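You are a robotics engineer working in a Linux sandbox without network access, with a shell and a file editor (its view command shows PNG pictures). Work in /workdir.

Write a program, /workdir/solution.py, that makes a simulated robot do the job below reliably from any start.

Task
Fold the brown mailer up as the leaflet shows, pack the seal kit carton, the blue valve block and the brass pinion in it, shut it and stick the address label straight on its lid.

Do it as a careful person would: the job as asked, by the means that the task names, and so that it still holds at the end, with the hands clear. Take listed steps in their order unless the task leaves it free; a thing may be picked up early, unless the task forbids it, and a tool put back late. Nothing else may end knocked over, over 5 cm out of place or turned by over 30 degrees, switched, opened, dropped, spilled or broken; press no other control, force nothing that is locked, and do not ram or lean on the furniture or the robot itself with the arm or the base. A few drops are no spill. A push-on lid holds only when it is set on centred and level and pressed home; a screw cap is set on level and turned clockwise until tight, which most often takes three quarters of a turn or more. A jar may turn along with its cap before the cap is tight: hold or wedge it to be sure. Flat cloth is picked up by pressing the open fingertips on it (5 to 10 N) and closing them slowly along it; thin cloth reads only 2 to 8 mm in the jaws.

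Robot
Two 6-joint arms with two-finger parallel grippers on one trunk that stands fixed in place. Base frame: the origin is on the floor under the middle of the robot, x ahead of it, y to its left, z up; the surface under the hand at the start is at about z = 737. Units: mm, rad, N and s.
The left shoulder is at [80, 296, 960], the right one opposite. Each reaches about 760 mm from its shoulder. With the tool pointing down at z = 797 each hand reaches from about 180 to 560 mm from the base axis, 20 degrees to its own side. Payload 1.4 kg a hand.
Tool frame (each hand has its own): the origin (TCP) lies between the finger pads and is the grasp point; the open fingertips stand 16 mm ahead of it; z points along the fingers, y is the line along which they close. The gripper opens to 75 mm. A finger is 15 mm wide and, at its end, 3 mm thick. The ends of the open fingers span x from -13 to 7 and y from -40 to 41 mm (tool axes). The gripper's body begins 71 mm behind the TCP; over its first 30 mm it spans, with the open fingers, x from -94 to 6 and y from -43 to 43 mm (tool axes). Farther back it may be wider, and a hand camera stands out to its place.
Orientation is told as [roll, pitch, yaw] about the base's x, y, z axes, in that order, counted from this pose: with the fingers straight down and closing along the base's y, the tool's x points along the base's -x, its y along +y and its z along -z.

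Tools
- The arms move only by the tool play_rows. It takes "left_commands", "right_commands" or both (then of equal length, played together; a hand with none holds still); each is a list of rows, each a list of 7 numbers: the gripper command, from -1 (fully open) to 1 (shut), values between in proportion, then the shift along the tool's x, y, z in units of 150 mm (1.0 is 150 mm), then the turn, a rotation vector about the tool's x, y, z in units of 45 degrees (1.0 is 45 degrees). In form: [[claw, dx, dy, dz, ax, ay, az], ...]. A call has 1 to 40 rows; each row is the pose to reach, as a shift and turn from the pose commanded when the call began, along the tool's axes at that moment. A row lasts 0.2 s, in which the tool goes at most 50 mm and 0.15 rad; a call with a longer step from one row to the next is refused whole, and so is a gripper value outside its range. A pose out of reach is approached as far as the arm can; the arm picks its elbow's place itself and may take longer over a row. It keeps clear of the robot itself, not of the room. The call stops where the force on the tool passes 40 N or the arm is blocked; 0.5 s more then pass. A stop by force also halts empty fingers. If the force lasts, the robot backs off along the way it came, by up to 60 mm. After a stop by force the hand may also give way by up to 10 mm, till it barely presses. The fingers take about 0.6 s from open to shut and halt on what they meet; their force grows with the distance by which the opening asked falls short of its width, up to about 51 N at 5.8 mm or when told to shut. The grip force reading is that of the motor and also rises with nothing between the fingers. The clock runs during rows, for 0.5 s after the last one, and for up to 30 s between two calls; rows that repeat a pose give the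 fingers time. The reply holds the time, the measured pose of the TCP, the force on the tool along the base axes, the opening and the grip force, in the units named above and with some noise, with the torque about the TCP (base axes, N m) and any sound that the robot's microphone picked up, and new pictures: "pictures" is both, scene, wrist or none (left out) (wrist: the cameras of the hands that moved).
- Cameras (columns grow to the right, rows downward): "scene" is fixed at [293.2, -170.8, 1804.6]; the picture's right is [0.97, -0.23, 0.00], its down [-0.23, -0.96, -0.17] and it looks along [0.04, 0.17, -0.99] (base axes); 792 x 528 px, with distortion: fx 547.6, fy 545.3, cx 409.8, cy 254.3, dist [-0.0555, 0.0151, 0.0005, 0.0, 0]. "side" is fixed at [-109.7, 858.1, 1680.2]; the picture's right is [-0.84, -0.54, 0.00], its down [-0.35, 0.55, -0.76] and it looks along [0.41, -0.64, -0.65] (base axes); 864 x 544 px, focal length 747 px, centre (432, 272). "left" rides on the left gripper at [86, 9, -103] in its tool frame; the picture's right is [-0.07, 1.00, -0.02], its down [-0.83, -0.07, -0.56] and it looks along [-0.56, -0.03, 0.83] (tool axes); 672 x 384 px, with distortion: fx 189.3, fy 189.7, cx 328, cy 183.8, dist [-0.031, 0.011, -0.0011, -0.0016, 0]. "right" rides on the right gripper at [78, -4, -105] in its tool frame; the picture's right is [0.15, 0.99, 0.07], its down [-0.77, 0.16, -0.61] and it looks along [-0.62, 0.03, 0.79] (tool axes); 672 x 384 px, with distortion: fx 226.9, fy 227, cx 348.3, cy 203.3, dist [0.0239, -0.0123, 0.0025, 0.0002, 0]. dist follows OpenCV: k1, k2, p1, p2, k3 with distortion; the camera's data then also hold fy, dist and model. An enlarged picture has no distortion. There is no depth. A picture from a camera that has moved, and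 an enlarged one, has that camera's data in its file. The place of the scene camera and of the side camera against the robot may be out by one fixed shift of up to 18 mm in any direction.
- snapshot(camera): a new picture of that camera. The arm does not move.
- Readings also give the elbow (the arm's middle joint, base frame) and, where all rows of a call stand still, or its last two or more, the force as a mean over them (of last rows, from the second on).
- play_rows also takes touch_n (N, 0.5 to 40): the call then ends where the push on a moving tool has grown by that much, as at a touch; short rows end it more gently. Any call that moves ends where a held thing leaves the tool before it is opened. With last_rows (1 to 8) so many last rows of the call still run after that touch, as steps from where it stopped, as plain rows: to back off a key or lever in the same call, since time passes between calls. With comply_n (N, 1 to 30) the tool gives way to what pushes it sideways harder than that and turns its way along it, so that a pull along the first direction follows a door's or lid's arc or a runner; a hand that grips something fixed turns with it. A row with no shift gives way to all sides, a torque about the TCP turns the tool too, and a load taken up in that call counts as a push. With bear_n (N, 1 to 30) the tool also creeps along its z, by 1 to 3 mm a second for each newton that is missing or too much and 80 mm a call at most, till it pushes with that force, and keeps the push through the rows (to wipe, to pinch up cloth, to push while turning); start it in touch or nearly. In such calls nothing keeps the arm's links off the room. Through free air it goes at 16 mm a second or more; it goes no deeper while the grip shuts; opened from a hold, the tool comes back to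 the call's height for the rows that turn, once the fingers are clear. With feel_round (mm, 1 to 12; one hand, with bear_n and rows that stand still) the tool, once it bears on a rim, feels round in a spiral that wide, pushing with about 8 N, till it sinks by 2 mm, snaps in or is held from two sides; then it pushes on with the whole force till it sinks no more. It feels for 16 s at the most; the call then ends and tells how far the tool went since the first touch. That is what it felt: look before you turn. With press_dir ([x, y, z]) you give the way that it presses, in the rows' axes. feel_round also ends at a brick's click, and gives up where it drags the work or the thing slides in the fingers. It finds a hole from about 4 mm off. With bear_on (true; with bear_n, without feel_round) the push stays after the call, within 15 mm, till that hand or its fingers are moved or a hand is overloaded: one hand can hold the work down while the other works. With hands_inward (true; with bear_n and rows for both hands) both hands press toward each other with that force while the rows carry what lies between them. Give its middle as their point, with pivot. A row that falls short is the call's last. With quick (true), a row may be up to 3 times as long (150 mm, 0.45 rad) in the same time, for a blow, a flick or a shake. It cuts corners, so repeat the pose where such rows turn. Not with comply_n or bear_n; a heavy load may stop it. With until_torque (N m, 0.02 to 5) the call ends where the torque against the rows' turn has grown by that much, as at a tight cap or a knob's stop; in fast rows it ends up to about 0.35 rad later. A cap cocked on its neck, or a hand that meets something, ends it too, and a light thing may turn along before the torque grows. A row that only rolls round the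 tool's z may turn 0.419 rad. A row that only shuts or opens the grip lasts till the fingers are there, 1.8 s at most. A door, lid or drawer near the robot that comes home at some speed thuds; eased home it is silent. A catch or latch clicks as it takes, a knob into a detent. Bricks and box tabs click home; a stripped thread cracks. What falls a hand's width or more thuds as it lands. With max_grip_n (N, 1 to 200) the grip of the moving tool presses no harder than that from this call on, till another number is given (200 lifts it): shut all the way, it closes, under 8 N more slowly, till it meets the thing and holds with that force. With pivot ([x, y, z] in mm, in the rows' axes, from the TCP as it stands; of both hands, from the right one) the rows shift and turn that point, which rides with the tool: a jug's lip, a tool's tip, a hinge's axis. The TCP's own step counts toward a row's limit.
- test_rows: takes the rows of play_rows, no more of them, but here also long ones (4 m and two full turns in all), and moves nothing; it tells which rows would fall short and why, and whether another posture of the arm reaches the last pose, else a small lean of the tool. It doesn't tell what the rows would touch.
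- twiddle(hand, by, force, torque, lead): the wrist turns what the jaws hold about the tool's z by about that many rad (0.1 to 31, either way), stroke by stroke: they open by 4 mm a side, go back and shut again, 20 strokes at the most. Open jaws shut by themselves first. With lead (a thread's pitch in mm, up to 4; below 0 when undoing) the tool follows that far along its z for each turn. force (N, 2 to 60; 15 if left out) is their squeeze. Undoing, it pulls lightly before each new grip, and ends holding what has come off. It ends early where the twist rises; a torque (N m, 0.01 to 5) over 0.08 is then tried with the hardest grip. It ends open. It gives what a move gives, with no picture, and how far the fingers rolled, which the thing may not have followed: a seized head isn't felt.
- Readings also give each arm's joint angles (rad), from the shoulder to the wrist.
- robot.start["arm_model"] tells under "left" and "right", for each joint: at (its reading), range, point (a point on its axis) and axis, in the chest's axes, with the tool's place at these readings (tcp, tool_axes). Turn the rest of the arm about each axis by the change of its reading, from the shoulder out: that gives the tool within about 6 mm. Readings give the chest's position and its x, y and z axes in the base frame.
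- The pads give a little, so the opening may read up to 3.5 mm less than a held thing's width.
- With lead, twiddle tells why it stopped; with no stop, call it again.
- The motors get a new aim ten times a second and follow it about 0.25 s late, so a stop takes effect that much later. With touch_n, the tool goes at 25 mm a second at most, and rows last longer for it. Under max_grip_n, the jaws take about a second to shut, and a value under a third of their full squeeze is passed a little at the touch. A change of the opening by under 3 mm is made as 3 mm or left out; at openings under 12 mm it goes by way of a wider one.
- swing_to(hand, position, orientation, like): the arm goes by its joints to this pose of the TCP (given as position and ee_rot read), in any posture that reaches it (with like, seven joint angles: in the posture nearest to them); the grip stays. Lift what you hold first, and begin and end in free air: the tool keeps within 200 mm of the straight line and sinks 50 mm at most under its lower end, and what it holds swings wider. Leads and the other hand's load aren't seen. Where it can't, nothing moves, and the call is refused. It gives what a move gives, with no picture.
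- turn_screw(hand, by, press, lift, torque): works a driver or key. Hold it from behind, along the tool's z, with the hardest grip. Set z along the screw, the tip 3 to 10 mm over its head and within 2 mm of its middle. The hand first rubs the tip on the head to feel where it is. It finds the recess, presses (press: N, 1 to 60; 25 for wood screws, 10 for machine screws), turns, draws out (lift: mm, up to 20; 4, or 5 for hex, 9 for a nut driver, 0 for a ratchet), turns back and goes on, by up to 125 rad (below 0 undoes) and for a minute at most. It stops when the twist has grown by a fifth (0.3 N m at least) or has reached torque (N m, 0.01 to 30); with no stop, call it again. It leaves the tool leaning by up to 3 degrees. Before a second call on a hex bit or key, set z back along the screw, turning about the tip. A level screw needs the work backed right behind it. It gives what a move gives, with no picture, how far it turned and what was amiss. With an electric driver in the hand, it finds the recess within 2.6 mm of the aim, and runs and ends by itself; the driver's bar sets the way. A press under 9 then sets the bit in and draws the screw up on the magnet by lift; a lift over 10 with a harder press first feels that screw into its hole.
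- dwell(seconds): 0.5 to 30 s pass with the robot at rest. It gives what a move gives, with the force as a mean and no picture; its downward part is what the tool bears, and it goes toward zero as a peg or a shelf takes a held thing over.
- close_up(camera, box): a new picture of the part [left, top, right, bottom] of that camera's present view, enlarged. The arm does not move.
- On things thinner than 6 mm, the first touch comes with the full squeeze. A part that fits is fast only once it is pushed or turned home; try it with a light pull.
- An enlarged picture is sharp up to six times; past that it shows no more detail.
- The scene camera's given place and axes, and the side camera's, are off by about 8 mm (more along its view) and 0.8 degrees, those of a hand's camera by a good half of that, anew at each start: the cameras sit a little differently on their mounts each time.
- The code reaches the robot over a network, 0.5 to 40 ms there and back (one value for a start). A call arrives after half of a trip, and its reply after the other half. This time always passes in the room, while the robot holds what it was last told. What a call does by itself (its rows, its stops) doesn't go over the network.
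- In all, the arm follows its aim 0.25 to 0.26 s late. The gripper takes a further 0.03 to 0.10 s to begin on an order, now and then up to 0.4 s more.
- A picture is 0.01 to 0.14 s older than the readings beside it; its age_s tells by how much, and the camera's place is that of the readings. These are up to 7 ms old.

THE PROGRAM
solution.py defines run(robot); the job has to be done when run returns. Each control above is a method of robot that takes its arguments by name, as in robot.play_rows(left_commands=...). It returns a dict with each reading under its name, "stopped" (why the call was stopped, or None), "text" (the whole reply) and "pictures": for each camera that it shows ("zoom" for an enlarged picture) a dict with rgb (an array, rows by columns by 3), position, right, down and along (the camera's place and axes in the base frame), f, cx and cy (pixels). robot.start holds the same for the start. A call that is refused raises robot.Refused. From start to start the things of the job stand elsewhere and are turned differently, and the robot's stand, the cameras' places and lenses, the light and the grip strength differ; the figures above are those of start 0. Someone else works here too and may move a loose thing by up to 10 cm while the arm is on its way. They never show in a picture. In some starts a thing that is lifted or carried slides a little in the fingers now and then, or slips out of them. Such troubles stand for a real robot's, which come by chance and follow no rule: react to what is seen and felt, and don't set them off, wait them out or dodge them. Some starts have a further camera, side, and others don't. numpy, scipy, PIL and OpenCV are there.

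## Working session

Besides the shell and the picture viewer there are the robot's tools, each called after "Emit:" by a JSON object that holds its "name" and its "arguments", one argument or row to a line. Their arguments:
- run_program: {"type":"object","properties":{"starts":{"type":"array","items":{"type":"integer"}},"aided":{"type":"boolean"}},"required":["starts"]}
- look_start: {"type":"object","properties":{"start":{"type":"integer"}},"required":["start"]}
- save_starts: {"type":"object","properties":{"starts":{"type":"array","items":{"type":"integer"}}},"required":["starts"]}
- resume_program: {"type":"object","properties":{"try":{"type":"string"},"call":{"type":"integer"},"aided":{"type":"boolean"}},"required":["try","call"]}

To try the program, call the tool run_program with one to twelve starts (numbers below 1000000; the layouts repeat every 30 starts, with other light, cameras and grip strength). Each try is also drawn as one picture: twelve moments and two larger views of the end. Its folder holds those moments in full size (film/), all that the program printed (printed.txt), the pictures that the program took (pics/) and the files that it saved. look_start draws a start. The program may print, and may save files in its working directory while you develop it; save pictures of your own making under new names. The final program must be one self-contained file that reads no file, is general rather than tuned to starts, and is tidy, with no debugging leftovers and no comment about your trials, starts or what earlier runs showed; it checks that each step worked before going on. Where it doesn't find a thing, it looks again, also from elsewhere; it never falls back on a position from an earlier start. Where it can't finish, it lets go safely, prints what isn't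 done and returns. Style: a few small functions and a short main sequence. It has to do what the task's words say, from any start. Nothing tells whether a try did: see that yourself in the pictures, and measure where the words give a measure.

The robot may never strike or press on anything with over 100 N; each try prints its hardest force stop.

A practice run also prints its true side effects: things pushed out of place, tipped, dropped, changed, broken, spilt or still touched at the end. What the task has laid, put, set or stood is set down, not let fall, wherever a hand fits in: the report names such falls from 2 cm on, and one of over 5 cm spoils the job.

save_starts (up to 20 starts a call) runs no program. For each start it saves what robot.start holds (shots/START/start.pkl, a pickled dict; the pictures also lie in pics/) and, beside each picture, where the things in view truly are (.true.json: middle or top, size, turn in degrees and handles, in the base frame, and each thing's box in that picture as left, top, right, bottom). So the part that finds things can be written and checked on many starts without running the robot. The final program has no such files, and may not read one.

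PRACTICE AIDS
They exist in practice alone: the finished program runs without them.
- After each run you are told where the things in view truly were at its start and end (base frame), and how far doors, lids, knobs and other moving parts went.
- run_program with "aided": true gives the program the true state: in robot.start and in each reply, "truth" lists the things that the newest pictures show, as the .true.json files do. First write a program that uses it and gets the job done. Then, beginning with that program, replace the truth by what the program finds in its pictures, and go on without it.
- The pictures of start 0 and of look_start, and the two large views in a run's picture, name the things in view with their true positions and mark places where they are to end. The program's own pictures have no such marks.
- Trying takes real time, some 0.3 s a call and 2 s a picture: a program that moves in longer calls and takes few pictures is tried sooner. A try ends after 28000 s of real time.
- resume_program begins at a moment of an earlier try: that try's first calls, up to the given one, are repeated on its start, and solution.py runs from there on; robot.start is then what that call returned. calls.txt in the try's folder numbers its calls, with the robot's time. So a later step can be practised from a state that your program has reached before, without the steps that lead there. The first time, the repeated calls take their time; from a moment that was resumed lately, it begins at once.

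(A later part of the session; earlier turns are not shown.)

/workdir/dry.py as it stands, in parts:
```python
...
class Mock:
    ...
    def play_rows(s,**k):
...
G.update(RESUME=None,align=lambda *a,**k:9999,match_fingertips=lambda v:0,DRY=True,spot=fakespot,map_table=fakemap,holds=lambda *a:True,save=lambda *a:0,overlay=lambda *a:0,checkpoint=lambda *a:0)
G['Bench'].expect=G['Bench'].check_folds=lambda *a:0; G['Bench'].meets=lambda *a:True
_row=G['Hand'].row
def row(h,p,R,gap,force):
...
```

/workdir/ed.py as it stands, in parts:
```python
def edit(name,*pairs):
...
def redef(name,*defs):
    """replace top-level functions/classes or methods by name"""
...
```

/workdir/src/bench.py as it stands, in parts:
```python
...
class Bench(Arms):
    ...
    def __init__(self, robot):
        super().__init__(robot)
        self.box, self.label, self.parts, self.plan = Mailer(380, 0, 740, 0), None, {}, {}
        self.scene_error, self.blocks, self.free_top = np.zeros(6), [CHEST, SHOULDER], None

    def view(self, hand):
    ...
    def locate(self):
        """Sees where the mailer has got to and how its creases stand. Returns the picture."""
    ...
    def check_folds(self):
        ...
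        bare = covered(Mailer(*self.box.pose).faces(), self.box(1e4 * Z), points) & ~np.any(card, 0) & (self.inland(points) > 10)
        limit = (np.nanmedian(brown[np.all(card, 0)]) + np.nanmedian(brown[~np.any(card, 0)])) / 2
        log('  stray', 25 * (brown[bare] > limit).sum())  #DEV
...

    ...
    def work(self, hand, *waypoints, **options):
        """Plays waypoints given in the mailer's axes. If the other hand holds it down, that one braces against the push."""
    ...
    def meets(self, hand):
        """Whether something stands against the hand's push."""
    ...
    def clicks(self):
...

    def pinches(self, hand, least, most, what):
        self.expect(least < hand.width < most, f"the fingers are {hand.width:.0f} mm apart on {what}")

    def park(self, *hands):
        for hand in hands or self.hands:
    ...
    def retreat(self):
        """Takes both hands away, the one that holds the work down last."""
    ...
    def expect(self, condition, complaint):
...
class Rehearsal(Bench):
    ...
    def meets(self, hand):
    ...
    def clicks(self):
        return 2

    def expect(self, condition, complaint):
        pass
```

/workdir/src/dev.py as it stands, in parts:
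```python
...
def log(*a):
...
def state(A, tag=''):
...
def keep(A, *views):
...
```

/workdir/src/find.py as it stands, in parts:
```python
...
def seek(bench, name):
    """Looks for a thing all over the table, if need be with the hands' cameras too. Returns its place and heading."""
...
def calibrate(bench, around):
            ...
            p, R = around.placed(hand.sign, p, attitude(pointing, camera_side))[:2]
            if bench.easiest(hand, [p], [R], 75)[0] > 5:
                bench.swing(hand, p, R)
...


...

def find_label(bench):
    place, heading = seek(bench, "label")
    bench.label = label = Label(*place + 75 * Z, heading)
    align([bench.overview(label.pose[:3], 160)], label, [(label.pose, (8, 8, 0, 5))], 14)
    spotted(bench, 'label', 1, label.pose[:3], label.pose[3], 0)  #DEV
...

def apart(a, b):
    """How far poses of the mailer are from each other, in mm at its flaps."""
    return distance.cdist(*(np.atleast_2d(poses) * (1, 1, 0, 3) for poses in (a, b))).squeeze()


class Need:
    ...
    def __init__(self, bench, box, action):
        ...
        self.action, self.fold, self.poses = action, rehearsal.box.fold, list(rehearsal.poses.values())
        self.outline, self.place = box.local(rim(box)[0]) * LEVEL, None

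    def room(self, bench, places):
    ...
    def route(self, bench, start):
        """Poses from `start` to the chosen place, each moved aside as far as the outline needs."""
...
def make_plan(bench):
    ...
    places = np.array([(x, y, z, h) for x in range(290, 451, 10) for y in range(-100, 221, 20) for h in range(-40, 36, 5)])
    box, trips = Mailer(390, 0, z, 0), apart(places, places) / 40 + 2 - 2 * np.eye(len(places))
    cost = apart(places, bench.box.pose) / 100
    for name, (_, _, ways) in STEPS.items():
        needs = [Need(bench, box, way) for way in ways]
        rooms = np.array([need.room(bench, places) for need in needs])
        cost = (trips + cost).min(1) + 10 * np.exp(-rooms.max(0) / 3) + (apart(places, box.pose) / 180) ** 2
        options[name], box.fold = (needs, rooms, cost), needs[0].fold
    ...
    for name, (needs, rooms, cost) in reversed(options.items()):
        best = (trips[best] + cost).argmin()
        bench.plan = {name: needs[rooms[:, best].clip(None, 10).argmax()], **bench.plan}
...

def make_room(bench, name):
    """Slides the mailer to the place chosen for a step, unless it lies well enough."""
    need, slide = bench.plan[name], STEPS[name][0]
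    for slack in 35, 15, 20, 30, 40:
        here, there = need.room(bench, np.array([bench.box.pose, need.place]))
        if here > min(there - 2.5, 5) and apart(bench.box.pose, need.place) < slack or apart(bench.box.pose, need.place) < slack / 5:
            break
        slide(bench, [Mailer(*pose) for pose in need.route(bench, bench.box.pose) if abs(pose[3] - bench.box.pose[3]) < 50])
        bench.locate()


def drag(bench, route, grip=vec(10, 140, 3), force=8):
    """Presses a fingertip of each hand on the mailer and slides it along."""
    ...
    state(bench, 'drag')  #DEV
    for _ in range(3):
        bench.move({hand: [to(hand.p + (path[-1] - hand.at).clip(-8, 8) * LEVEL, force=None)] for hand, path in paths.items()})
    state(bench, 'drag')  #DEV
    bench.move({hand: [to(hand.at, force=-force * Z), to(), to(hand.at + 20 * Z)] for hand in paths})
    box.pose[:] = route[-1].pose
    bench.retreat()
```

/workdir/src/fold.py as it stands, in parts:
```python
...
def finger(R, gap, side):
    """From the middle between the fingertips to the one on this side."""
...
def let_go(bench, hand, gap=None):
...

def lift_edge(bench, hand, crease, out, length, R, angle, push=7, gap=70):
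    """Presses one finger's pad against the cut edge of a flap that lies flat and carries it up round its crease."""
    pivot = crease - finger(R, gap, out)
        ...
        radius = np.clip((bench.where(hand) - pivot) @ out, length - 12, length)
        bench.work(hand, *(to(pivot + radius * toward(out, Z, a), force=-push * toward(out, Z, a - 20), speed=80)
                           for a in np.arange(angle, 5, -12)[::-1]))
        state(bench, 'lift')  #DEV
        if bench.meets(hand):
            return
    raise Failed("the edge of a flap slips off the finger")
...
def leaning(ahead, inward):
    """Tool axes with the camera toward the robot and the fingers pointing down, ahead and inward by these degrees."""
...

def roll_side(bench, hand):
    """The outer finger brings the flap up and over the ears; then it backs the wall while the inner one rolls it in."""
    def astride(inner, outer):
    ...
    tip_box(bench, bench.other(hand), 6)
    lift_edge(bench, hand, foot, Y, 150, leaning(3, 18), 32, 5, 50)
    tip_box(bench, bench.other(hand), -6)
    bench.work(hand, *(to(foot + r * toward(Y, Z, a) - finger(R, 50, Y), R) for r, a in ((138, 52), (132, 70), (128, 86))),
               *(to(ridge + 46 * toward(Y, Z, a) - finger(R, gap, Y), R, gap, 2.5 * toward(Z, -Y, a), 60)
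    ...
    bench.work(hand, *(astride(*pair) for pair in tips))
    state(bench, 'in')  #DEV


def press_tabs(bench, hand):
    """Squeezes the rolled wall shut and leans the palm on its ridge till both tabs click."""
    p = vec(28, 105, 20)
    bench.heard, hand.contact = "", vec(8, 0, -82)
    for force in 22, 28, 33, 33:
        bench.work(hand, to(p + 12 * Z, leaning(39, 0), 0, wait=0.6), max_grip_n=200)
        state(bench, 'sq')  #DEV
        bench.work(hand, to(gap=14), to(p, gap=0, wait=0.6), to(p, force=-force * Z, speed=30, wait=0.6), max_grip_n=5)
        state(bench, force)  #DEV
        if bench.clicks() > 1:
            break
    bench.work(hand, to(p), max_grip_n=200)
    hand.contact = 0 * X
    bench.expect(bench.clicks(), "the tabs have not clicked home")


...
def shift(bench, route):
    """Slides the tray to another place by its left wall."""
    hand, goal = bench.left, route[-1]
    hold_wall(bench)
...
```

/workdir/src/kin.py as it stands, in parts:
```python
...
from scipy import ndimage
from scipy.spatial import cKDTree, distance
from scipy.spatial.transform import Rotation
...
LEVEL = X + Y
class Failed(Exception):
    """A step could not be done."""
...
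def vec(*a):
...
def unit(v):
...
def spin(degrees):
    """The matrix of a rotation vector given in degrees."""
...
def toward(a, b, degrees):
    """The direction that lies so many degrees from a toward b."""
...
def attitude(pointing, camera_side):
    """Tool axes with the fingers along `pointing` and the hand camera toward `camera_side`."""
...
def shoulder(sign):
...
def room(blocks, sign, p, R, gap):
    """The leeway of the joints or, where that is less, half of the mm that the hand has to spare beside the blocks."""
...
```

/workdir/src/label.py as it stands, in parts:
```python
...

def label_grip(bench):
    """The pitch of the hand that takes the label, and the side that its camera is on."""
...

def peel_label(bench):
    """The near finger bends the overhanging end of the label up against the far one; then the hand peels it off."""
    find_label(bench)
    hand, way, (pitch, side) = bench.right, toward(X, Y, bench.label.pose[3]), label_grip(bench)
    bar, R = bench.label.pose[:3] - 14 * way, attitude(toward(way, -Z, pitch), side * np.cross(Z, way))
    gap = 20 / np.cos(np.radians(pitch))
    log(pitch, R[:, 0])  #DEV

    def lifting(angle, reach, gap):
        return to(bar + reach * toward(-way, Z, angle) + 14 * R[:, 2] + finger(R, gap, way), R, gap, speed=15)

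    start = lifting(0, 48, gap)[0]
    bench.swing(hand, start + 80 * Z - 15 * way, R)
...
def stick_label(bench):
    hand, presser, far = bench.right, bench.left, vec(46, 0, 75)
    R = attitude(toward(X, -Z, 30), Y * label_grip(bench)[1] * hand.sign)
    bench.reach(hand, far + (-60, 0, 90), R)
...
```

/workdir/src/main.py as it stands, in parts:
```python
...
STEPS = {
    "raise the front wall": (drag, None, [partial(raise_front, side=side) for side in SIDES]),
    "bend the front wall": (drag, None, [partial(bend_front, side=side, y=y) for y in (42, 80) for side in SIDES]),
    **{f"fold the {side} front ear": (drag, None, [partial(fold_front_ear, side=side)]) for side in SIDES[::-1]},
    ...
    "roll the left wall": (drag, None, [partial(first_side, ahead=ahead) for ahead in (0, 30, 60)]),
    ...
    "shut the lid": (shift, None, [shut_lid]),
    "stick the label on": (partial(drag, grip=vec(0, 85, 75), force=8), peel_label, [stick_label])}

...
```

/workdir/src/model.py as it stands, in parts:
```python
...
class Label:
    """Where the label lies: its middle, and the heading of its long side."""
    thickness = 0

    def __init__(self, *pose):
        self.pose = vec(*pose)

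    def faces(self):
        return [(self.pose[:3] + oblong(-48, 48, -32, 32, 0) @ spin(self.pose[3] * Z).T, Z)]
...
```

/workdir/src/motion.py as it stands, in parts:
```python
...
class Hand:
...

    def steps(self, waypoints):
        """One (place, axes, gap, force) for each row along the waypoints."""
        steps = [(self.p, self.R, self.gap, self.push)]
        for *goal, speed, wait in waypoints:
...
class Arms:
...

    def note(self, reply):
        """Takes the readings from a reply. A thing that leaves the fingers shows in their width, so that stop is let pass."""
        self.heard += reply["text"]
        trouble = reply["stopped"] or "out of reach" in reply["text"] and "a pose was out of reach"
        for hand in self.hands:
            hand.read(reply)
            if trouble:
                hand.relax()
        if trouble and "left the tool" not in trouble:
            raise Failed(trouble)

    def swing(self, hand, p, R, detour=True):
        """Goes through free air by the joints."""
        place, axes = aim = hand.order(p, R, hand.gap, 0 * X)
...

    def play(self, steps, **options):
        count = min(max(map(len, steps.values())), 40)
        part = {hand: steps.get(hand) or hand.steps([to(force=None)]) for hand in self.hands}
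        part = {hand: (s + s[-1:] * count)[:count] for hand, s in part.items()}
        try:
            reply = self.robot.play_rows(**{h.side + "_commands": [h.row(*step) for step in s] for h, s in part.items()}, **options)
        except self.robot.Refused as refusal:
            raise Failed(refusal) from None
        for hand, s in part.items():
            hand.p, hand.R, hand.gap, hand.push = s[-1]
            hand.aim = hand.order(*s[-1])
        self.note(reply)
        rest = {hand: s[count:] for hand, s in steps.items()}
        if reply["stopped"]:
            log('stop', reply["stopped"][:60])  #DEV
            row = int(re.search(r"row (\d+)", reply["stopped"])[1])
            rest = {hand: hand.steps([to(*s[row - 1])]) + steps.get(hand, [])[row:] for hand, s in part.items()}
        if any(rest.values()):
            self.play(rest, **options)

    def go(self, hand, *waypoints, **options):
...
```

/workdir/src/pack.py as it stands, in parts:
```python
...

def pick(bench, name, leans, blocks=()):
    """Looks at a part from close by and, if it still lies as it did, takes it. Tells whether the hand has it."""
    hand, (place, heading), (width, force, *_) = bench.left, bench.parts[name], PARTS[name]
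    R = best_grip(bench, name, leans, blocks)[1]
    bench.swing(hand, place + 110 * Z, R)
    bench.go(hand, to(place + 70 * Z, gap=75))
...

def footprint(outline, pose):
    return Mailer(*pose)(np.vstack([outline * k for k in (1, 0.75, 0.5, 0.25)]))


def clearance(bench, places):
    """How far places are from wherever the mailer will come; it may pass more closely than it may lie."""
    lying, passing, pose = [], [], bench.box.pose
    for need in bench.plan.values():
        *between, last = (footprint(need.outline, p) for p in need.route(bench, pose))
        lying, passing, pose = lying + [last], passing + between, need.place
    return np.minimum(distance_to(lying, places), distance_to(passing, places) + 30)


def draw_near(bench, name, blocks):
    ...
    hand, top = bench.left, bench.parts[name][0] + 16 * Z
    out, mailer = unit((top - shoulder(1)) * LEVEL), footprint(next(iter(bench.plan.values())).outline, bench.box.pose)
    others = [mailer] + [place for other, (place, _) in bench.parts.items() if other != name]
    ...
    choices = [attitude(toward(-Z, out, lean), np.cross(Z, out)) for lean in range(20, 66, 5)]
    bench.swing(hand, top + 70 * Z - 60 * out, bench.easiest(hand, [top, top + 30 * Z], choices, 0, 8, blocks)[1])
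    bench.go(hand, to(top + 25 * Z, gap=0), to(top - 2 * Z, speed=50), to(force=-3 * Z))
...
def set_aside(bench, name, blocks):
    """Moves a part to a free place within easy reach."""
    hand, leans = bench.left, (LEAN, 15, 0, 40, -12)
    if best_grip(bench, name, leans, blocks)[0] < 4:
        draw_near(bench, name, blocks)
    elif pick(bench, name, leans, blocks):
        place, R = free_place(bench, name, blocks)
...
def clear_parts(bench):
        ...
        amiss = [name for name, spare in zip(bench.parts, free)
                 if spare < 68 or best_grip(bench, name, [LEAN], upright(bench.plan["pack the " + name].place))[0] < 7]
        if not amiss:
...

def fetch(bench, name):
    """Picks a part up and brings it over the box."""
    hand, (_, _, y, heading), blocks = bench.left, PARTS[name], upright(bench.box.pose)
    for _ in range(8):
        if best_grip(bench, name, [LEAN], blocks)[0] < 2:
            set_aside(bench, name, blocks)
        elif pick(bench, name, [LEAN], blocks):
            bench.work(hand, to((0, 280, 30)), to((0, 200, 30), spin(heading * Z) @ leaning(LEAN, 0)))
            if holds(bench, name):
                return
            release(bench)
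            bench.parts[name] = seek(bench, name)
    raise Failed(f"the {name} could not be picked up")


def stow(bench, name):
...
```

```bash
cd /workdir && grep -h -E '^\[level' runs/07[03]*/log.txt | sed 's/box=[^ ]*//; s/[lr]=([^)]*w[29] [^)]*)//' | cut -c1-120; ./lg 073_start65 rollL carton 150 | grep -E '^\[(in|sq|22|28)'; ./lg 073_start69 rollR carton 200 | sed -n 25,33p
```

```text
[level] 399 l=(8,51,79 e 2,7,-1 w0 F0.8,0.3,-2.6 N3)  LBE=90 LFE=90 LIW=14 LOW=90 LWT=77
[level] 447 r=(8,-57,75 e 2,-2,3 w0 F-0.6,-0.4,-0.8 N4) RFE=89 ROW=85 RWT=89
[level] 374 l=(8,51,80 e 2,8,-2 w0 F0.7,0.5,-2.9 N3) LBE=90 LFE=90 LIW=22 LOW=90 LWT=68
[level] 424 r=(7,-57,74 e 3,-1,4 w0 F-0.0,-0.3,-1.1 N3) RFE=89 ROW=84 RWT=90
[level] 598 l=(10,53,79 e 0,6,-1 w0 F-0.4,0.5,-1.6 N4) LBE=90 LFE=90 LIW=20 LOW=90 LWT=70
[level] 660 r=(7,-56,73 e 3,-2,5 w0 F-1.2,-0.7,-0.2 N6)  RBE=89 RFE=89 ROW=84 RWT=93
[level] 369 l=(8,55,76 e 2,3,2 w0 F-0.9,0.6,-0.7 N7) LFE=89 LOW=84 LWT=89 RFE=89
[level] 406 r=(8,-58,75 e 2,-0,3 w0 F-0.7,-0.3,-0.8 N7) ROW=83 RWT=92
[level] 410 l=(9,52,79 e 1,6,-1 w0 F0.2,0.3,-2.1 N4) LBE=90 LFE=90 LIW=18 LOW=90 LWT=72
[level] 448 r=(8,-56,75 e 2,-2,3 w0 F-0.7,-0.5,-0.5 N3)  RFE=89 ROW=84 RWT=90
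[level] 406 l=(10,53,79 e 0,5,-1 w0 F-0.2,0.8,-1.7 N4) LBE=90 LFE=90 LIW=20 LOW=90 LWT=72
[level] 460 r=(7,-58,73 e 3,-1,5 w0 F-0.3,-0.1,-0.7 N3)  ROW=84 RWT=91
[level] 420 l=(9,56,76 e 1,3,2 w0 F-0.8,0.6,-0.7 N2) LBE=89 LOW=86 LWT=88
[level] 473 r=(8,-56,75 e 2,-2,3 w0 F-0.5,-0.4,-0.5 N5) RBE=89 ROW=84 RWT=90
[level] 411 l=(9,52,78 e 1,6,-0 w0 F-0.2,0.9,-1.3 N5)  LBE=90 LFE=90 LOW=90 LWT=79
[level] 448 r=(8,-57,75 e 2,-2,3 w0 F-1.1,-0.6,-0.2 N4)  RFE=90 RIW=10 ROW=84 RWT=91
[level] 383 l=(10,52,79 e 0,6,-1 w0 F-0.6,1.2,-0.9 N3)  LBE=90 LFE=90 LIW=12 LOW=90 LWT=77 RBE=87
[level] 438 r=(-1,-63,64 e 11,5,14 w0 F0.3,0.2,0.5 N3)  RBE=79 ROW=4
[level] 406 l=(-1,64,66 e 11,-6,12 w0 F0.2,-0.1,0.4 N3)   LOW=5
[level] 622 l=(10,51,81 e -0,7,-3 w0 F0.3,0.5,-2.6 N5)  LBE=90 LOW=90 LWT=77
[level] 673 r=(7,-56,77 e 3,-2,1 w0 F0.6,0.0,-2.6 N5) RBE=89 RFE=89 RIW=10 ROW=84 RWT=88
[in] 411 l=(26,93,27 e -1,4,-5 w28 F1.6,0.1,-5.3 N4) LIW=76 LWT=85
[sq] 413 l=(27,103,28 e 1,2,4 w9 F-1.6,0.6,3.3 N4) LIW=106 LWT=74
[22] 416 l=(27,105,20 e 1,0,0 w9 F3.9,0.6,-20.6 N21) LIW=101 LWT=80
[sq] 418 l=(30,105,27 e -2,0,5 w9 F-4.9,0,6.0 N5) box=397,15,753,-1,1
[28] 421 l=(24,108,14 e 4,-3,6 w9 F2.8,1.2,-22.8 N22) box=397,15,751,-2,0 heard: click, click
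[in] 465 r=(26,-95,28 e -1,-2,-6 w26 F2.2,0.3,-6.3 N5) RFE=90 RIW=61 ROW=90 RWT=99
[sq] 467 r=(27,-104,31 e 1,-1,1 w9 F0.6,-0.4,0.3 N2) RIW=105 RWT=75
[22] 469 r=(27,-106,22 e 1,1,-2 w9 F5.6,-1.1,-22.3 N23) RIW=100 RWT=81 heard: click, click
[wall] 485 l=(27,105,24 e 1,-0,-2 w9 F1.4,-0.1,-1.6 N1) r=(-415,-548,217 e -0,0,2 w16 F0.4,-0.1,1.3 N1) box=460,-14,736,-3,0 BW=90 FW=90 RBE=78
[tip] 487 l=(24,106,20 e 4,1,2 w9 F1.5,-0.3,-10.1 N10) box=459,-13,746,-3,5
[edge] 492 l=(24,103,21 e 4,5,2 w9 F1.6,-4.5,-10.0 N11) r=(0,-214,6 e -0,-20,-3 w50 F-0.2,2.6,-1.9 N3) ROW=-9 RWT=11
[lift] 493 r=(-3,-184,79 e 3,-18,2 w50 F0,0.3,1.7 N2) RIW=5 ROW=11 RWT=29
[edge] 496 r=(-3,-215,5 e 3,-20,-2 w50 F0.0,2.9,-3.6 N7) RIW=-2 ROW=-9 RWT=10
[lift] 498 r=(-2,-185,79 e 2,-17,2 w50 F-0.1,0.3,1.8 N2) RIW=5 ROW=11 RWT=28
[edge] 501 r=(-2,-212,7 e 2,-23,-4 w50 F0.1,2.3,-1.4 N4) RIW=-1 ROW=-9 RWT=13
[lift] 503 r=(-2,-185,79 e 2,-17,2 w50 F-0.2,0.2,1.6 N3) RIW=5 ROW=10 RWT=28
RETRY Failed('the edge of a flap slips off the finger') carry_out:1485 second_side:1105 finish_side:1088 roll_side:1051 lift_edge:931
```

```bash
cd /workdir && ./lg 073_start81 layout front 330 | sed -n 2,7p; ./lg 073_start84 layout rollL 150 | grep -E '^(\[drag| loc|==)' | sed 's/ err .*//; s/ w0//g; s/ N[0-9]*)/)/g' | head -n 42
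```

```text
== layout call 38
 loc k2 0.76 [258. 188. -21.] err [-0.1 0.1 0. ]
RETRY Failed('a pose was out of reach') lay_out:1475 make_room:855 drag:869
[exc] 70 l=(7,141,1 e 0,0,0 w0 F0.0,0.0,0.0 N9) r=(18,-139,2 e 0,0,0 w0 F0.0,0.0,0.0 N5)
right hand out of reach, approached as far as the arm can: row 6 (row 6: the arm would meet the robot's body; short by 32.0 mm and 0.087 rad)
 loc k3 0.76 [259. 188. -21.] err [0.1 -0.9 0.1]
== layout call 38
 loc k3 0.97 [418. 64. 75.]
[drag] 94 l=(130,48,-0 e -1,-13,-0 F2.0,-2.5,-8.5) r=(-151,66,-1 e 3,14,2 F1.7,5.4,-3.8) box=427,57,742,64,0
[drag] 97 l=(131,38,-0 e -9,-29,-0 F0.9,-3.5,-9.2) r=(-146,81,-0 e -1,10,2 F1.6,4.4,-4.7) box=434,57,742,64,0
 loc k4 0.08 [348. 85. 31.]
 loc k5 0.97 [424. 59. 64.]
[drag] 120 l=(122,94,0 e 9,-10,-0 F1.3,-4.0,-7.9) r=(-156,57,-1 e 7,11,2 F0.6,5.5,-6.1) box=409,56,742,52,0
[drag] 122 l=(131,80,0 e 11,-3,-0 F2.0,-3.3,-7.4) r=(-154,70,-1 e 20,12,3 F1.8,5.4,-7.8) box=412,56,742,52,0
 loc k6 0.08 [333. 98. 20.]
 loc k7 0.96 [402. 58. 52.]
[drag] 145 l=(77,159,1 e 13,-19,-1 F3.9,-4.9,-14.1) r=(-121,-40,2 e -2,-2,0 F-2.9,1.4,-6.7) box=374,65,742,27,0
[drag] 148 l=(85,149,1 e 17,-30,-0 F4.0,-5.5,-14.7) r=(-125,-40,1 e 3,-10,1 F-2.5,0.9,-7.3) box=375,64,742,25,0
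 loc k8 0.05 [357. 70. 7.]
 loc k9 0.94 [365. 65. 25.]
[drag] 170 l=(53,143,1 e 27,-20,-0 F4.9,-4.2,-13.3) r=(-107,-82,1 e -11,5,-1 F-3.6,3.1,-6.0) box=360,71,742,8,0
[drag] 173 l=(79,120,0 e 18,-14,0 F4.0,-3.9,-11.1) r=(-121,-72,2 e -6,-4,-1 F-2.6,1.8,-7.2) box=366,67,742,0,0
 loc k10 0.07 [331. 71. -15.]
 loc k11 0.95 [356. 69. -0.]
[drag] 194 l=(28,141,-0 e 5,-1,-0 F3.3,-1.5,-8.1) r=(-58,-124,2 e -8,1,-0 F-3.9,1.4,-6.6) box=357,71,742,-8,0
[drag] 197 l=(34,140,-0 e 3,0,-0 F3.3,-1.4,-8.0) r=(-69,-122,1 e -3,-2,-0 F-3.3,0.9,-7.1) box=356,71,742,-10,0
 loc k12 0.93 [346. 73. -10.]
== front call 166
 loc k14 0.96 [349. 73. -10.]
[drag] 247 l=(15,141,1 e -1,0,-0 F2.9,-1.4,-7.9) r=(-27,-138,1 e -9,1,-0 F-4.1,0.8,-6.7) box=351,72,742,-13,0
[drag] 249 l=(16,141,2 e -5,2,-0 F2.9,-1.2,-7.9) r=(-36,-137,1 e -8,2,0 F-4.1,0.9,-6.6)
 loc k15 0.96 [343. 74. -14.]
[drag] 270 l=(14,145,2 e -2,-2,-1 F3.0,-0.3,-8.2) r=(-16,-141,1 e -6,0,-0 F-3.4,1.0,-7.6) box=346,75,742,-16,0
[drag] 272 l=(14,143,1 e -10,-5,-0 F2.8,-0.5,-8.3) r=(-22,-140,1 e -7,-1,-0 F-4.0,0.5,-6.6)
 loc k16 0.95 [340. 76. -16.]
[drag] 292 l=(5,141,2 e 4,1,-0 F-2.0,-1.5,-8.3) r=(-7,-142,1 e -6,0,0 F-3.7,0.3,-6.9) box=341,76,742,-17,0
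[drag] 294 l=(5,142,1 e 18,3,-0 F-1.1,-1.4,-8.4) r=(-14,-143,1 e -4,1,0 F-3.8,0.4,-7.2) box=339,77,742,-18,0
 loc k17 0.94 [333. 78. -18.]
 loc k18 0.89 [333. 79. -18.]
== bend call 226
 loc k19 0.88 [333. 79. -18.]
[drag] 347 l=(-52,126,2 e -7,0,-0 F-3.0,-1.4,-7.1) r=(80,-118,1 e 10,6,-0 F4.3,2.4,-10.1) box=346,77,742,-1,0
[drag] 350 l=(-60,126,2 e -6,3,-0 F-3.1,-1.0,-6.9) r=(91,-110,1 e 10,3,-0 F4.3,2.5,-9.7) box=348,78,742,2,0
 loc k20 0.93 [342. 79. 2.]
[drag] 371 l=(-20,140,2 e -3,-0,0 F-3.2,-0.6,-7.2) r=(31,-140,0 e 10,4,-0 F3.5,1.2,-8.3) box=347,79,742,8,0
[drag] 373 l=(-26,140,2 e 3,-2,0 F-2.8,-0.7,-8.2) r=(40,-136,-0 e 8,8,1 F3.6,1.9,-8.7)
 loc k21 0.92 [341. 81. 9.]
 loc k22 0.88 [341. 81. 9.]
```

```bash
cd /workdir && for s in 63 64 65 66 67 69 70; do echo "$s: $(grep '^plan' runs/073_start$s/log.txt | grep -o '([^)]*)' | tr -d '\n')"; awk '/^  loc/{sub(/ err.*/,""); sub(/.*\[/,"["); gsub(/\./,""); gsub(/ +/," "); if(d){printf "%s>%s ", last, $0; d=0} last=$0} /^\[drag/{d=1}' runs/073_start$s/log.txt; echo; done; ./lg 073_start63 label end 150 | grep -E '^\[drag' | head -n 6
```

```text
63: (390,0,-5)(440,-20,-5)(450,-20,10)
[398 -3 -12]>[393 1 -7] [393 1 -7]>[392 1 -7] [444 -23 0]>[452 -17 7] [452 -17 7]>[452 -17 7] [452 -17 7]>[452 -17 7] [452 -17 7]>[452 -17 7] [452 -17 7]>[448 -20 10] 
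64: (400,0,-5)(390,0,0)
[ 422 -113 -23]>[407 -26 -10] [407 -26 -10]>[402 -6 -7] [409 -6 -7]>[395 -0 -2] 
65: (410,0,-5)(390,20,0)(430,20,15)
[432 -21 -25]>[422 -6 -13] [422 -6 -13]>[415 -1 -8] [422 -2 -8]>[399 14 -3] [409 23 10]>[433 19 17] 
66: (360,40,15)(340,40,0)(410,0,0)
[322 74 -25]>[352 42 7] [352 42 7]>[359 41 13] [362 41 13]>[348 39 4] [355 39 4]>[344 40 2] 
67: (350,-20,-15)(340,0,0)(410,0,-5)
[359 -37 -10]>[353 -25 -13] [355 -26 -14]>[343 -4 -3] [350 -4 -3]>[342 -0 -1] 
69: (400,80,10)(380,60,0)(450,-20,0)(440,-40,10)
[377 167 6]>[394 98 10] [394 98 10]>[399 84 10] [400 87 9]>[384 64 2] [384 64 2]>[381 61 1] 
70: (420,0,0)(400,0,0)(420,0,15)
[448 -72 42]>[419 -12 8] [419 -12 8]>[421 -3 3] [426 -3 3]>[404 -1 1] 
[drag] 593 l=(-5,86,71 e -6,2,-0 w0 F-3.6,0.5,-7.1 N10) r=(0,-89,71 e 19,4,0 w0 F4.6,1.7,-10.4 N15)
[drag] 595 l=(-11,89,71 e -6,-3,-0 w0 F-3.6,-0.2,-7.7 N9) r=(19,-85,72 e 12,4,-0 w0 F4.1,1.6,-9.9 N12) box=454,-18,733,7,0 carton=12,-36,10,-173,0 blo
[drag] 615 l=(-5,88,71 e -3,-1,-0 w0 F-2.7,-1.5,-8.0 N9) r=(-2,-91,71 e 1,0,0 w0 F2.0,-1.9,-8.2 N10)
[drag] 617 l=(-5,87,71 e -11,-3,-0 w0 F-3.6,-1.6,-7.5 N9) r=(-2,-91,71 e 4,1,0 w0 F2.3,-1.7,-8.5 N10)
[drag] 636 l=(-3,86,72 e -3,-1,-0 w0 F-2.6,-1.6,-8.2 N10) r=(-1,-91,72 e 2,-1,0 w0 F1.9,-2.1,-7.9 N10)
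[drag] 638 l=(-4,86,72 e -11,-3,-0 w0 F-3.9,-1.8,-7.5 N11) r=(-1,-91,71 e 6,-3,0 w0 F2.4,-2.5,-8.2 N10)
```

```bash
cd /workdir && ./lg 073_start67 label end 260 | grep -v '^\[(' | sed -n '2,17p'; ./lg 073_start66 label end 260 | grep -E 'reach,|^[0-9]|exc' | head -n 5; grep -h 'as far as' runs/073_start{70,84}/log.txt | cut -c1-250; grep -h -A1 'reach.) ' runs/073_start{70,84}/log.txt | cut -c1-200;  grep -h '^aside' runs/073_start70/log.txt; sed -n '1226p;1249p;1429p' runs/073_start70/solution.py
```

```text
== label call 405
 loc k40 0.98 [427. -1. 5.] err [-0.1 0.1 0.2]
 label 0.71 n1 [355. -476.] -20 err [1.9 2.1] 4
 label 1.00 n0 [355. -477.] -24 err [1.9 0.9] 1
45.0 [0.4 0.9 0. ]
[start] 638 l=(-379,577,223 e -1,-2,1 w26 F-0.2,-0.2,0.6 N2) r=(-149,-448,74 e 1,-2,1 w28 F2.0,-0.5,-1.9 N5)
[0.3] 647 r=(-132,-456,102 e 0,-2,2 w0 F-0.9,-0.1,0.5 N6) label=-109,-471,94,-119,20
[0.6] 648 r=(-126,-460,119 e 1,-2,2 w0 F-0.1,0.0,-0.1 N1) label=-107,-474,102,-119,34
[1] 650 r=(-118,-465,141 e 1,-1,3 w0 F-0.8,0.2,0.6 N4) label=-106,-475,116,-119,51
[1.4] 651 r=(-110,-470,162 e 1,-1,4 w0 F-1.9,0.5,1.6 N4) label=-98,-480,136,-119,52
[over] 655 r=(-9,0,142 e -1,-1,-2 w0 F0.2,-0.1,-0.3 N2) label=14,-0,124,-89,39
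[47] 656 r=(-9,-0,134 e -1,-0,-2 w0 F-0.5,-0.4,0.1 N2) label=14,-0,116,-89,39
[30] 657 r=(-21,-3,115 e -4,2,-2 w0 F-3.2,-2.1,1.7 N2) label=7,-5,100,-89,31
RETRY Failed('a pose was out of reach') carry_out:1485 stick_label:1429
[exc] 658 l=(-379,577,223 e 0,0,0 w26 F0.0,0.0,0.0 N3) r=(-23,-2,110 e 0,0,0 w0 F0.0,0.0,0.0 N4) label=6,-5,98,-89,27
right hand out of reach, approached as far as the arm can: row 2 (row 2: joint 6 at its end (1 is at the shoulder); short by 6.0 mm and 0.017 rad)
70.00000000000001 [-0.3 -1. -0. ]
[exc] 682 l=(-318,600,215 e 0,0,0 w26 F0.0,0.0,0.0 N1) r=(-285,-350,118 e 0,0,0 w59 F0.0,0.0,0.0 N2)
70.00000000000001 [-0.3 -1. 0. ]
[exc] 697 l=(-319,602,220 e 0,0,0 w40 F0.0,0.0,0.0 N2) r=(-285,-351,131 e 0,0,0 w59 F0.0,0.0,0.0 N2)
right hand out of reach, approached as far as the arm can: row 3 (row 3: the arm would meet the robot's body; short by 9.0 mm and 0.0 rad)
left hand out of reach, approached as far as the arm can: row 8 (row 8: joint 6 at its end (1 is at the shoulder); short by 20.0 mm and 0.0 rad)
left hand out of reach, approached as far as the arm can: row 3 (row 3: the arm would meet the robot's body; short by 16.0 mm and 0.0 rad)
RETRY Failed('a pose was out of reach') lay_out:1472 clear_parts:1239 set_aside:1226
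[exc] 73 l=(271,374,30 e 0,0,0 w32 F0.0,0.0,0.0 N6) r=(-647,-53,215 e 0,0,0 w75 F0.0,0.0,0.0 N1) pinion=266,367,34,109,0
--
RETRY Failed('a pose was out of reach') carry_out:1484 fetch:1249
[exc] 703 l=(-47,432,30 e 0,0,0 w45 F0.0,0.0,0.0 N7) r=(-36,-231,170 e 0,0,0 w30 F0.0,0.0,0.0 N2) carton=-49,433,32,-8,1
aside pinion [420.  430.  743.3] 90.0
        bench.go(hand, to(place + 30 * Z), to(R=R), to(place + Z, speed=60))
            bench.work(hand, to((0, 280, 30)), to((0, 200, 30), spin(heading * Z) @ leaning(LEAN, 0)))
        bench.work(hand, to(far + short + r * toward(-X, Z, a), speed=30))
```

```bash
cd /workdir && cp -r src old/src_073 && python3 - <<'E'
from ed import *
redef('motion','''
    def note(self, reply):
        """Takes the readings from a reply. A thing that leaves the fingers shows in their width, so that stop is let pass."""
        self.heard += reply["text"]
        for hand in self.hands:
            hand.read(reply)
            if reply["stopped"]:
                hand.relax()
        if reply["stopped"] and "left the tool" not in reply["stopped"]:
            raise Failed(reply["stopped"])
        if any(float(mm) > 12 for mm in re.findall(r"short by ([\\d.]+) mm", reply["text"])):
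            raise Failed("a pose was out of reach")
''','''
    def play(self, steps, **options):
        """Plays {hand: steps}, in as many calls as it takes."""
        count = min(max(map(len, steps.values())), 40)
        part = {hand: steps.get(hand) or hand.steps([to(force=None)]) for hand in self.hands}
        part = {hand: (s + s[-1:] * count)[:count] for hand, s in part.items()}
        try:
            reply = self.robot.play_rows(**{h.side + "_commands": [h.row(*step) for step in s] for h, s in part.items()}, **options)
        except self.robot.Refused as refusal:
            raise Failed(refusal) from None
        done = max(map(int, re.findall(r"row (\\d+)", reply["stopped"] or reply["text"])), default=count)
        if reply["stopped"] or 'short by' in reply["text"]: log('NOTE', done, count, (reply["stopped"] or re.search('(left|right) hand out.*', reply["text"])[0].replace('out of reach, approached as far as the arm can', ''))[:150])  #DEV
        for hand, s in part.items():
            hand.p, hand.R, hand.gap, hand.push = s[done - 1]
            hand.aim = hand.order(*s[done - 1])
        self.note(reply)
        rest = {hand: hand.steps([to(*s[done - 1])] if reply["stopped"] else []) + steps.get(hand, [])[done:] for hand, s in part.items()}
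        if any(rest.values()):
            self.play(rest, **options)
''')
edit('motion','''    def steps(self, waypoints):
        """One (place, axes, gap, force) for each row along the waypoints."""
        steps = [(self.p, self.R, self.gap, self.push)]''','''    def steps(self, waypoints, start=None):
        """One (place, axes, gap, force) for each row along the waypoints."""
        steps = [start or (self.p, self.R, self.gap, self.push)]''')
redef('bench','''
    def easiest(self, hand, choices, path, enough=12, blocks=()):
        """Returns the first choice whose path(choice) leaves the hand enough room, or else the best one; and that room."""
        rooms = []
        for choice in choices:
            waypoints = path(choice)
            rooms.append(min(room([*self.blocks, *blocks], hand.sign, *pose, gap)
                             for p, R, gap, force in hand.steps(waypoints, waypoints[0][:4]) for pose in ((p, R), hand.aim_for(p, R, force))))
            if rooms[-1] > enough:
                break
        return choices[np.argmax(rooms)], max(rooms)
''')
edit('bench','np.nanmedian(brown[np.all(card, 0)])','np.nanpercentile(brown[np.all(card, 0)], 75)',
'self.box, self.label, self.parts, self.plan = Mailer(380, 0, 740, 0), None, {}, {}','self.box, self.label, self.parts, self.plan = Mailer(380, 0, 740, 0), Label(0, 0, 0, 0), {}, {}')
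edit('model','''    """Where the label lies: its middle, and the heading of its long side."""
    thickness = 0

    def __init__(self, *pose):
        self.pose = vec(*pose)
''','''    """Where the label lies: its middle, and the heading of its long side."""
    thickness = 0

    def __init__(self, *pose):
        self.pose = vec(*pose)
        self.camera_side = None  # of the hand that is to take it: 1 for left, -1 for right
''')
edit('find','bench.easiest(hand, [p], [R], 75)[0] > 5','room(bench.blocks, hand.sign, *hand.aim_for(p, R, 0 * X), 75) > 6',
'''    bench.label = label = Label(*place + 75 * Z, heading)
''','''    label = bench.label
    label.pose[:] = *place + 75 * Z, heading
''','''    find_label(bench)
    bench.parts''','''    find_label(bench)
    bench.label.camera_side = label_grip(bench, (1, -1))[1]
    bench.parts''',
'''        self.outline, self.place = box.local(rim(box)[0]) * LEVEL, None
''','''        grid = box(ground(100 * X, 480, 480, 60).reshape(-1, 3))
        self.outline = box.local(np.vstack([rim(box)[0], grid[covered(box.faces(), box(1e4 * Z), grid)]])) * LEVEL
        self.place = None
''','''    box, trips = Mailer(390, 0, z, 0), apart(places, places) / 40 + 2 - 2 * np.eye(len(places))
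    cost = apart(places, bench.box.pose) / 100
''','''    box, cost = Mailer(390, 0, z, 0), apart(places, bench.box.pose) / 100

    def trips(place):
        return apart(places, place) / 40 + 2 * (places != place).any(1)

''','cost = (trips + cost).min(1) + 10','cost = [(trips(place) + cost).min() for place in places] + 10','(trips[best] + cost)','(trips(places[best]) + cost)')
edit('kin','import cKDTree, distance','import cKDTree')
redef('find','''
def apart(a, b):
    """How far poses of the mailer are from each other, in mm at its flaps."""
    return np.sqrt((a - b) ** 2 @ vec(1, 1, 0, 9))
''','''
def make_room(bench, name):
    """Slides the mailer to the place chosen for a step, unless it lies well enough."""
    need, slide = bench.plan[name], STEPS[name][0]
    for slack in 2, 2, 2.5, 3, 4, 6:
        here, there = need.room(bench, np.array([bench.box.pose, need.place]))
        if apart(bench.box.pose, need.place) < (32 if here > min(there - slack, 5) else 2.5 * slack):
            return
        slide(bench, [pose for pose in need.route(bench, bench.box.pose) if abs(pose[3] - bench.box.pose[3]) < 42])
        bench.locate()
    raise Failed("the mailer does not slide to where there is room")
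''','''
def drag(bench, route, grip=vec(10, 140, 3)):
    """Presses a fingertip of each hand on the mailer and slides it along. The fingers go a quarter farther, as they creep on the card."""
    box, heading = bench.box, (bench.box.pose[3] + route[-1][3]) / 2
    stops = [box] + [Mailer(*box.pose + 1.25 * (pose - box.pose)) for pose in route]
    askew = spin(-heading * Z) * (0.87, 0.87, 1) if abs(heading) > 32 else np.eye(3)

    def stroke(choice):
        p, R = choice
        return [to(box(p + 110 * Z), R, 0), to(box(p + 20 * Z)), to(box(p - 3 * Z), speed=60), to(force=-8 * Z),
                *(to(b(p), force=3 * unit(b(p) - a(p)) - 8 * Z, speed=300) for a, b in zip(stops, stops[1:]))]

    strokes = {}
    for hand in bench.hands:
        p = askew @ (grip * (1, hand.sign, 1))
        out = unit((box(p) - shoulder(hand.sign)) * LEVEL)
        choices = [(p + ahead * X, attitude(k * out - Z - 0.2 * hand.sign * Y, side))
                   for ahead in (0, 35) for side in (-X, hand.sign * np.cross(Z, out)) for k in (0, 0.3, 0.6)]
        strokes[hand] = stroke(bench.easiest(hand, choices, stroke)[0])
        bench.swing(hand, *strokes[hand][0][:2])
    bench.move({hand: path[:4] for hand, path in strokes.items()})
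    bench.move({hand: path[4:] for hand, path in strokes.items()})
    state(bench, 'drag')  #DEV
    for _ in range(2):
        bench.move({hand: [to(hand.p + (path[-1][0] - hand.at).clip(-8, 8) * LEVEL, force=None)] for hand, path in strokes.items()})
    state(bench, 'drag')  #DEV
    bench.move({hand: [to(hand.at, force=-8 * Z), to(), to(hand.at + 20 * Z)] for hand in strokes})
    box.pose[:] = route[-1]
    bench.retreat()
''')
edit('main',', grip=vec(0, 85, 75), force=8)',', grip=vec(0, 85, 75))')
edit('fold','hand, goal = bench.left, route[-1]','hand, goal = bench.left, Mailer(*route[-1])','((138, 52), (132, 70), (128, 86))','((130, 38), (127, 52), (124, 70), (124, 86))',
'''    roll_side(bench, hand)
    press_tabs''','''    for _ in range(3):
        roll_side(bench, hand)
        if bench.holds(hand, 6, 13):
            break
        let_go(bench, hand, 30)
    bench.pinches(hand, 6, 13, "the rolled wall")
    press_tabs''','''    state(bench, 'in')  #DEV
''','''    state(bench, 'in')  #DEV
    bench.work(hand, to((28, 105, 32), leaning(39, 0), 0, wait=0.6))
    state(bench, 'sq')  #DEV
''','''def lift_edge(bench, hand, crease, out, length, R, angle, push=7, gap=70):
    """Presses one finger's pad against the cut edge of a flap that lies flat and carries it up round its crease."""''','''def lift_edge(bench, hand, crease, out, length, R, angle, gap=70, stiff=True):
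    """Presses one finger's pad against the cut edge of a flap that lies flat and carries it up round its crease.
    A stiff flap can be felt on the finger then."""''','force=-push * toward','force=-(7 if stiff else 5) * toward','if bench.meets(hand):\n            return','if bench.meets(hand) or not stiff:\n            return','leaning(3, 18), 32, 5, 50)','leaning(3, 18), 32, 50, stiff=False)')
redef('fold','''
def press_tabs(bench, hand):
    """Leans the palm on the ridge of the rolled wall, which the fingers keep shut, till both tabs click."""
    p = vec(28, 105, 20)
    bench.heard, hand.contact = "", vec(8, 0, -82)
    for force in 22, 28, 31, 33:
        bench.work(hand, to(gap=14), to(p, gap=0, wait=0.6), to(p, force=-force * Z, speed=30, wait=0.6), max_grip_n=5)
        state(bench, force)  #DEV
        bench.work(hand, to(p), max_grip_n=200)
        if bench.clicks() > 1:
            break
        bench.work(hand, to(p + 12 * Z, wait=0.6))
    hand.contact = 0 * X
    bench.expect(bench.clicks(), "the tabs have not clicked home")
''')
redef('bench','''
    def pinches(self, hand, least, most, what):
        self.expect(self.holds(hand, least, most), f"the fingers are {hand.width:.0f} mm apart on {what}")
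''')
edit('bench','''    def pinches(''','''    def holds(self, hand, least, most):
        return least < hand.width < most

    def pinches(''','''        return 2

''','''        return 2

    def holds(self, hand, least, most):
        return True

''')
redef('pack','''
def best_grip(bench, name, leans, blocks, onward=()):
    """The hand's axes for taking a part and going on along some waypoints, and the room that they leave it."""
    place, heading = bench.parts[name]
    turns = range(0, 360, 30 if name == "pinion" else 180)
    grips = [spin((heading + turn) * Z) @ leaning(lean, 0) for lean in leans for turn in turns]
    return bench.easiest(bench.left, grips, lambda R: [to(place + 110 * Z, R, 75), to(place), *onward], 25, blocks)


def way_in(box, name):
    """Low waypoints from a part's place to the box's left side."""
    return [to(box(30, 330, 30)), to(box(0, 200, 30), box.R @ spin(PARTS[name][3] * Z) @ leaning(LEAN, 0))]


def packing_grip(bench, name, box):
    return best_grip(bench, name, [LEAN], upright(box), way_in(box, name))
''','''
def upright(box):
    """The blocks that the tray and its raised lid take."""
    return [(box(0, 0, 0), box.pose[3], (70, 110, 76)), (box(106, 0, 0), box.pose[3], (40, 160, 275))]
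''','''
def clearance(bench, places):
    """How far places are from wherever the mailer will come; it may pass more closely than it may lie."""
    lying, passing, pose = [], [], bench.box.pose
    for need in bench.plan.values():
        *between, last = (Mailer(*p)(need.outline) for p in need.route(bench, pose))
        lying, passing, pose = lying + [last], passing + between, need.place
    return np.minimum(distance_to(lying, places), distance_to(passing, places) + 30)
''','''
def fetch(bench, name):
    """Picks a part up and brings it beside the box."""
    for _ in range(8):
        R, spare = packing_grip(bench, name, bench.box)
        if spare < 1:
            set_aside(bench, name, upright(bench.box))
        elif pick(bench, name, R):
            bench.go(bench.left, *way_in(bench.box, name))
            if holds(bench, name):
                return
            release(bench)
            bench.parts[name] = seek(bench, name)
    raise Failed(f"the {name} could not be picked up")
''')
edit('pack','def pick(bench, name, leans, blocks=()):','def pick(bench, name, R):','''    R = best_grip(bench, name, leans, blocks)[1]
''','','''def footprint(outline, pose):
    return Mailer(*pose)(np.vstack([outline * k for k in (1, 0.75, 0.5, 0.25)]))


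''','','footprint(next(iter(bench.plan.values())).outline, bench.box.pose)','bench.box(next(iter(bench.plan.values())).outline)',
'bench.easiest(hand, [top, top + 30 * Z], choices, 0, 8, blocks)[1]','bench.easiest(hand, choices, lambda R: [to(top + 30 * Z, R, 0), to(top), to(end)], 8, blocks)[0]',
'''    hand, leans = bench.left, (LEAN, 15, 0, 40, -12)
    if best_grip(bench, name, leans, blocks)[0] < 4:''','''    R, spare = best_grip(bench, name, (LEAN, 15, 0, 40, -12), blocks)
    if spare < 4:''','pick(bench, name, leans, blocks):','pick(bench, name, R):','bench.go(hand, to(place + 30 * Z), to(R=R), to(place + Z, speed=60))','bench.go(bench.left, to(place + 30 * Z, R), to(place + Z, speed=60))',
'best_grip(bench, name, [LEAN], upright(bench.plan["pack the " + name].place))[0] < 7]','packing_grip(bench, name, Mailer(*bench.plan["pack the " + name].place))[1] < 6]')
redef('label','''
def label_grip(bench, sides):
    """The pitch of the hand that takes the label, and the side that its camera is on."""
    grips = [(pitch, side) for pitch in range(45, 80, 5) for side in sides]
    return bench.easiest(bench.right, grips, lambda grip: peeling(bench.label, *grip), 7)[0]
''','''
def peel_label(bench):
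    find_label(bench)
    hand, path = bench.right, peeling(bench.label, *label_grip(bench, [bench.label.camera_side]))
    log('grip', label_grip(bench, [bench.label.camera_side]))  #DEV
    bench.swing(hand, *path[0][:2])
    bench.go(hand, *path[:3])
    short = bench.settle(hand)
    state(bench, 'start')  #DEV
    bench.go(hand, *((p + short, *rest) for p, *rest in path[3:]))
    state(bench, 'peeled'); keep(bench, bench.view(hand))  #DEV
''')
edit('label','def label_grip(','''def peeling(label, pitch, side):
    """The near finger bends the overhanging end of the label up against the far one; then the hand peels it off."""
    way = toward(X, Y, label.pose[3])
    R, wide = attitude(toward(way, -Z, pitch), side * np.cross(Z, way)), min(20 / np.cos(np.radians(pitch)), 70)

    def lifting(angle, reach, gap, wait=0):
        return to(label.pose[:3] - 14 * way + reach * toward(-way, Z, angle) + 14 * R[:, 2] + finger(R, gap, way), R, gap, speed=15, wait=wait)

    start, shut = lifting(0, 48, wide), lifting(40, 34, 0, 1)
    return [to(start[0] - 20 * R[:, 2] + 65 * Z, R, wide), to(start[0] - 20 * R[:, 2], speed=70, wait=0.4), start,
            lifting(0, 32, wide), lifting(18, 31, wide), lifting(36, 31, wide, 0.4), shut,
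            to(shut[0] + 112 * (way + toward(-way, Z, pitch)), speed=22)]


def label_grip(''')
E
sed -i "s/G\['Bench'\].meets=lambda/G['Bench'].meets=G['Bench'].holds=lambda/; s/^_row=/G['Bench'].clicks=lambda s:2\n_row=/" dry.py
./mk && (/usr/bin/time -f %MkB python3 dry.py 6 & python3 dry.py 24; wait) 2>&1 | cut -c1-600; ./mont.py 2 600 runs/073_start{68,81}/s01.jpg
```

```text
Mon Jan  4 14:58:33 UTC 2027
bash: line 839: /usr/bin/time: No such file or directory
EXC TypeError("label_grip() missing 1 required positional argument: 'sides'") make_plan:854 __init__:817 stick_label:1458;
dry: t 21 calls 38
```

View /workdir/pics/m.png

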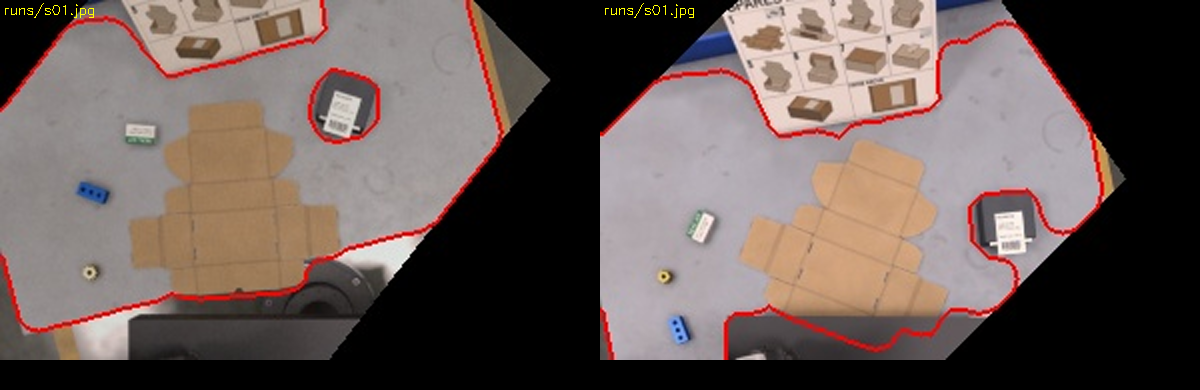

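```bash
cd /workdir && grep -n 'label_grip' src/*.py | cut -c1-170 && python3 - <<'E'
from ed import *
edit('label','Y * label_grip(bench)[1] * hand.sign','Y * bench.label.camera_side * hand.sign')
E
echo "import resource; print('MB',resource.getrusage(0).ru_maxrss//1024)" >> dry.py; ./mk && (python3 dry.py 6 & python3 dry.py 24; wait) 2>&1 | cut -c1-600
```

```text
src/find.py:83:    bench.label.camera_side = label_grip(bench, (1, -1))[1]
src/label.py:19:def label_grip(bench, sides):
src/label.py:27:    hand, path = bench.right, peeling(bench.label, *label_grip(bench, [bench.label.camera_side]))
src/label.py:28:    log('grip', label_grip(bench, [bench.label.camera_side]))  #DEV
src/label.py:39:    R = attitude(toward(X, -Z, 30), Y * label_grip(bench)[1] * hand.sign)
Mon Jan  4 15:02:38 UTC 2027
plan (360,60,15) 11a 9c (340,40,0) 12 12 14 14 14c (430,20,0) 32 12 12 11 9 (450,20,15) 8;aside pinion [410. 380. 737.5] 82.0;aside pinion [410. 380. 737.5] 82.0;aside pinion [410. 380. 737.5] 82.0;aside pinion [410. 380. 737.5] 82.0;aside pinion [410. 380. 737.5] 82.0;aside pinion [410. 380. 737.5] 82.0;aside pinion [410. 380. 737.5] 82.0;aside pinion [410. 380. 737.5] 82.0;aside pinion [410. 380. 737.5] 82.0;aside pinion [410. 380. 737.5] 82.0;aside pinion [410. 380. 737.5] 82.0;aside pinion [410. 380. 737.5] 82.0;aside carton [420. 470. 737.5] 86.0;aside carton [420. 470. 737.5] 86.0;aside 
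dry: t 755 calls 576
MB 202
plan (340,80,-20) 10b (350,80,-5) 2d (330,80,0) 7 7 9 10 8c (440,60,10) 7 22 22 20 4 (430,60,20) 8;aside pinion [410. 430. 740.5] 85.0;aside carton [500. 460. 740.5] 89.0;aside pinion [410. 430. 740.5] 85.0;aside pinion [410. 430. 740.5] 85.0;aside pinion [410. 430. 740.5] 85.0;aside pinion [410. 430. 740.5] 85.0;aside pinion [410. 430. 740.5] 85.0;aside pinion [410. 430. 740.5] 85.0;aside pinion [410. 430. 740.5] 85.0;aside pinion [410. 430. 740.5] 85.0;aside pinion [410. 430. 740.5] 85.0;aside pinion [410. 430. 740.5] 85.0;aside pinion [420. 400. 740.5] 181.0;aside pinion [420. 400. 740.5] 1
dry: t 850 calls 644
MB 197
```

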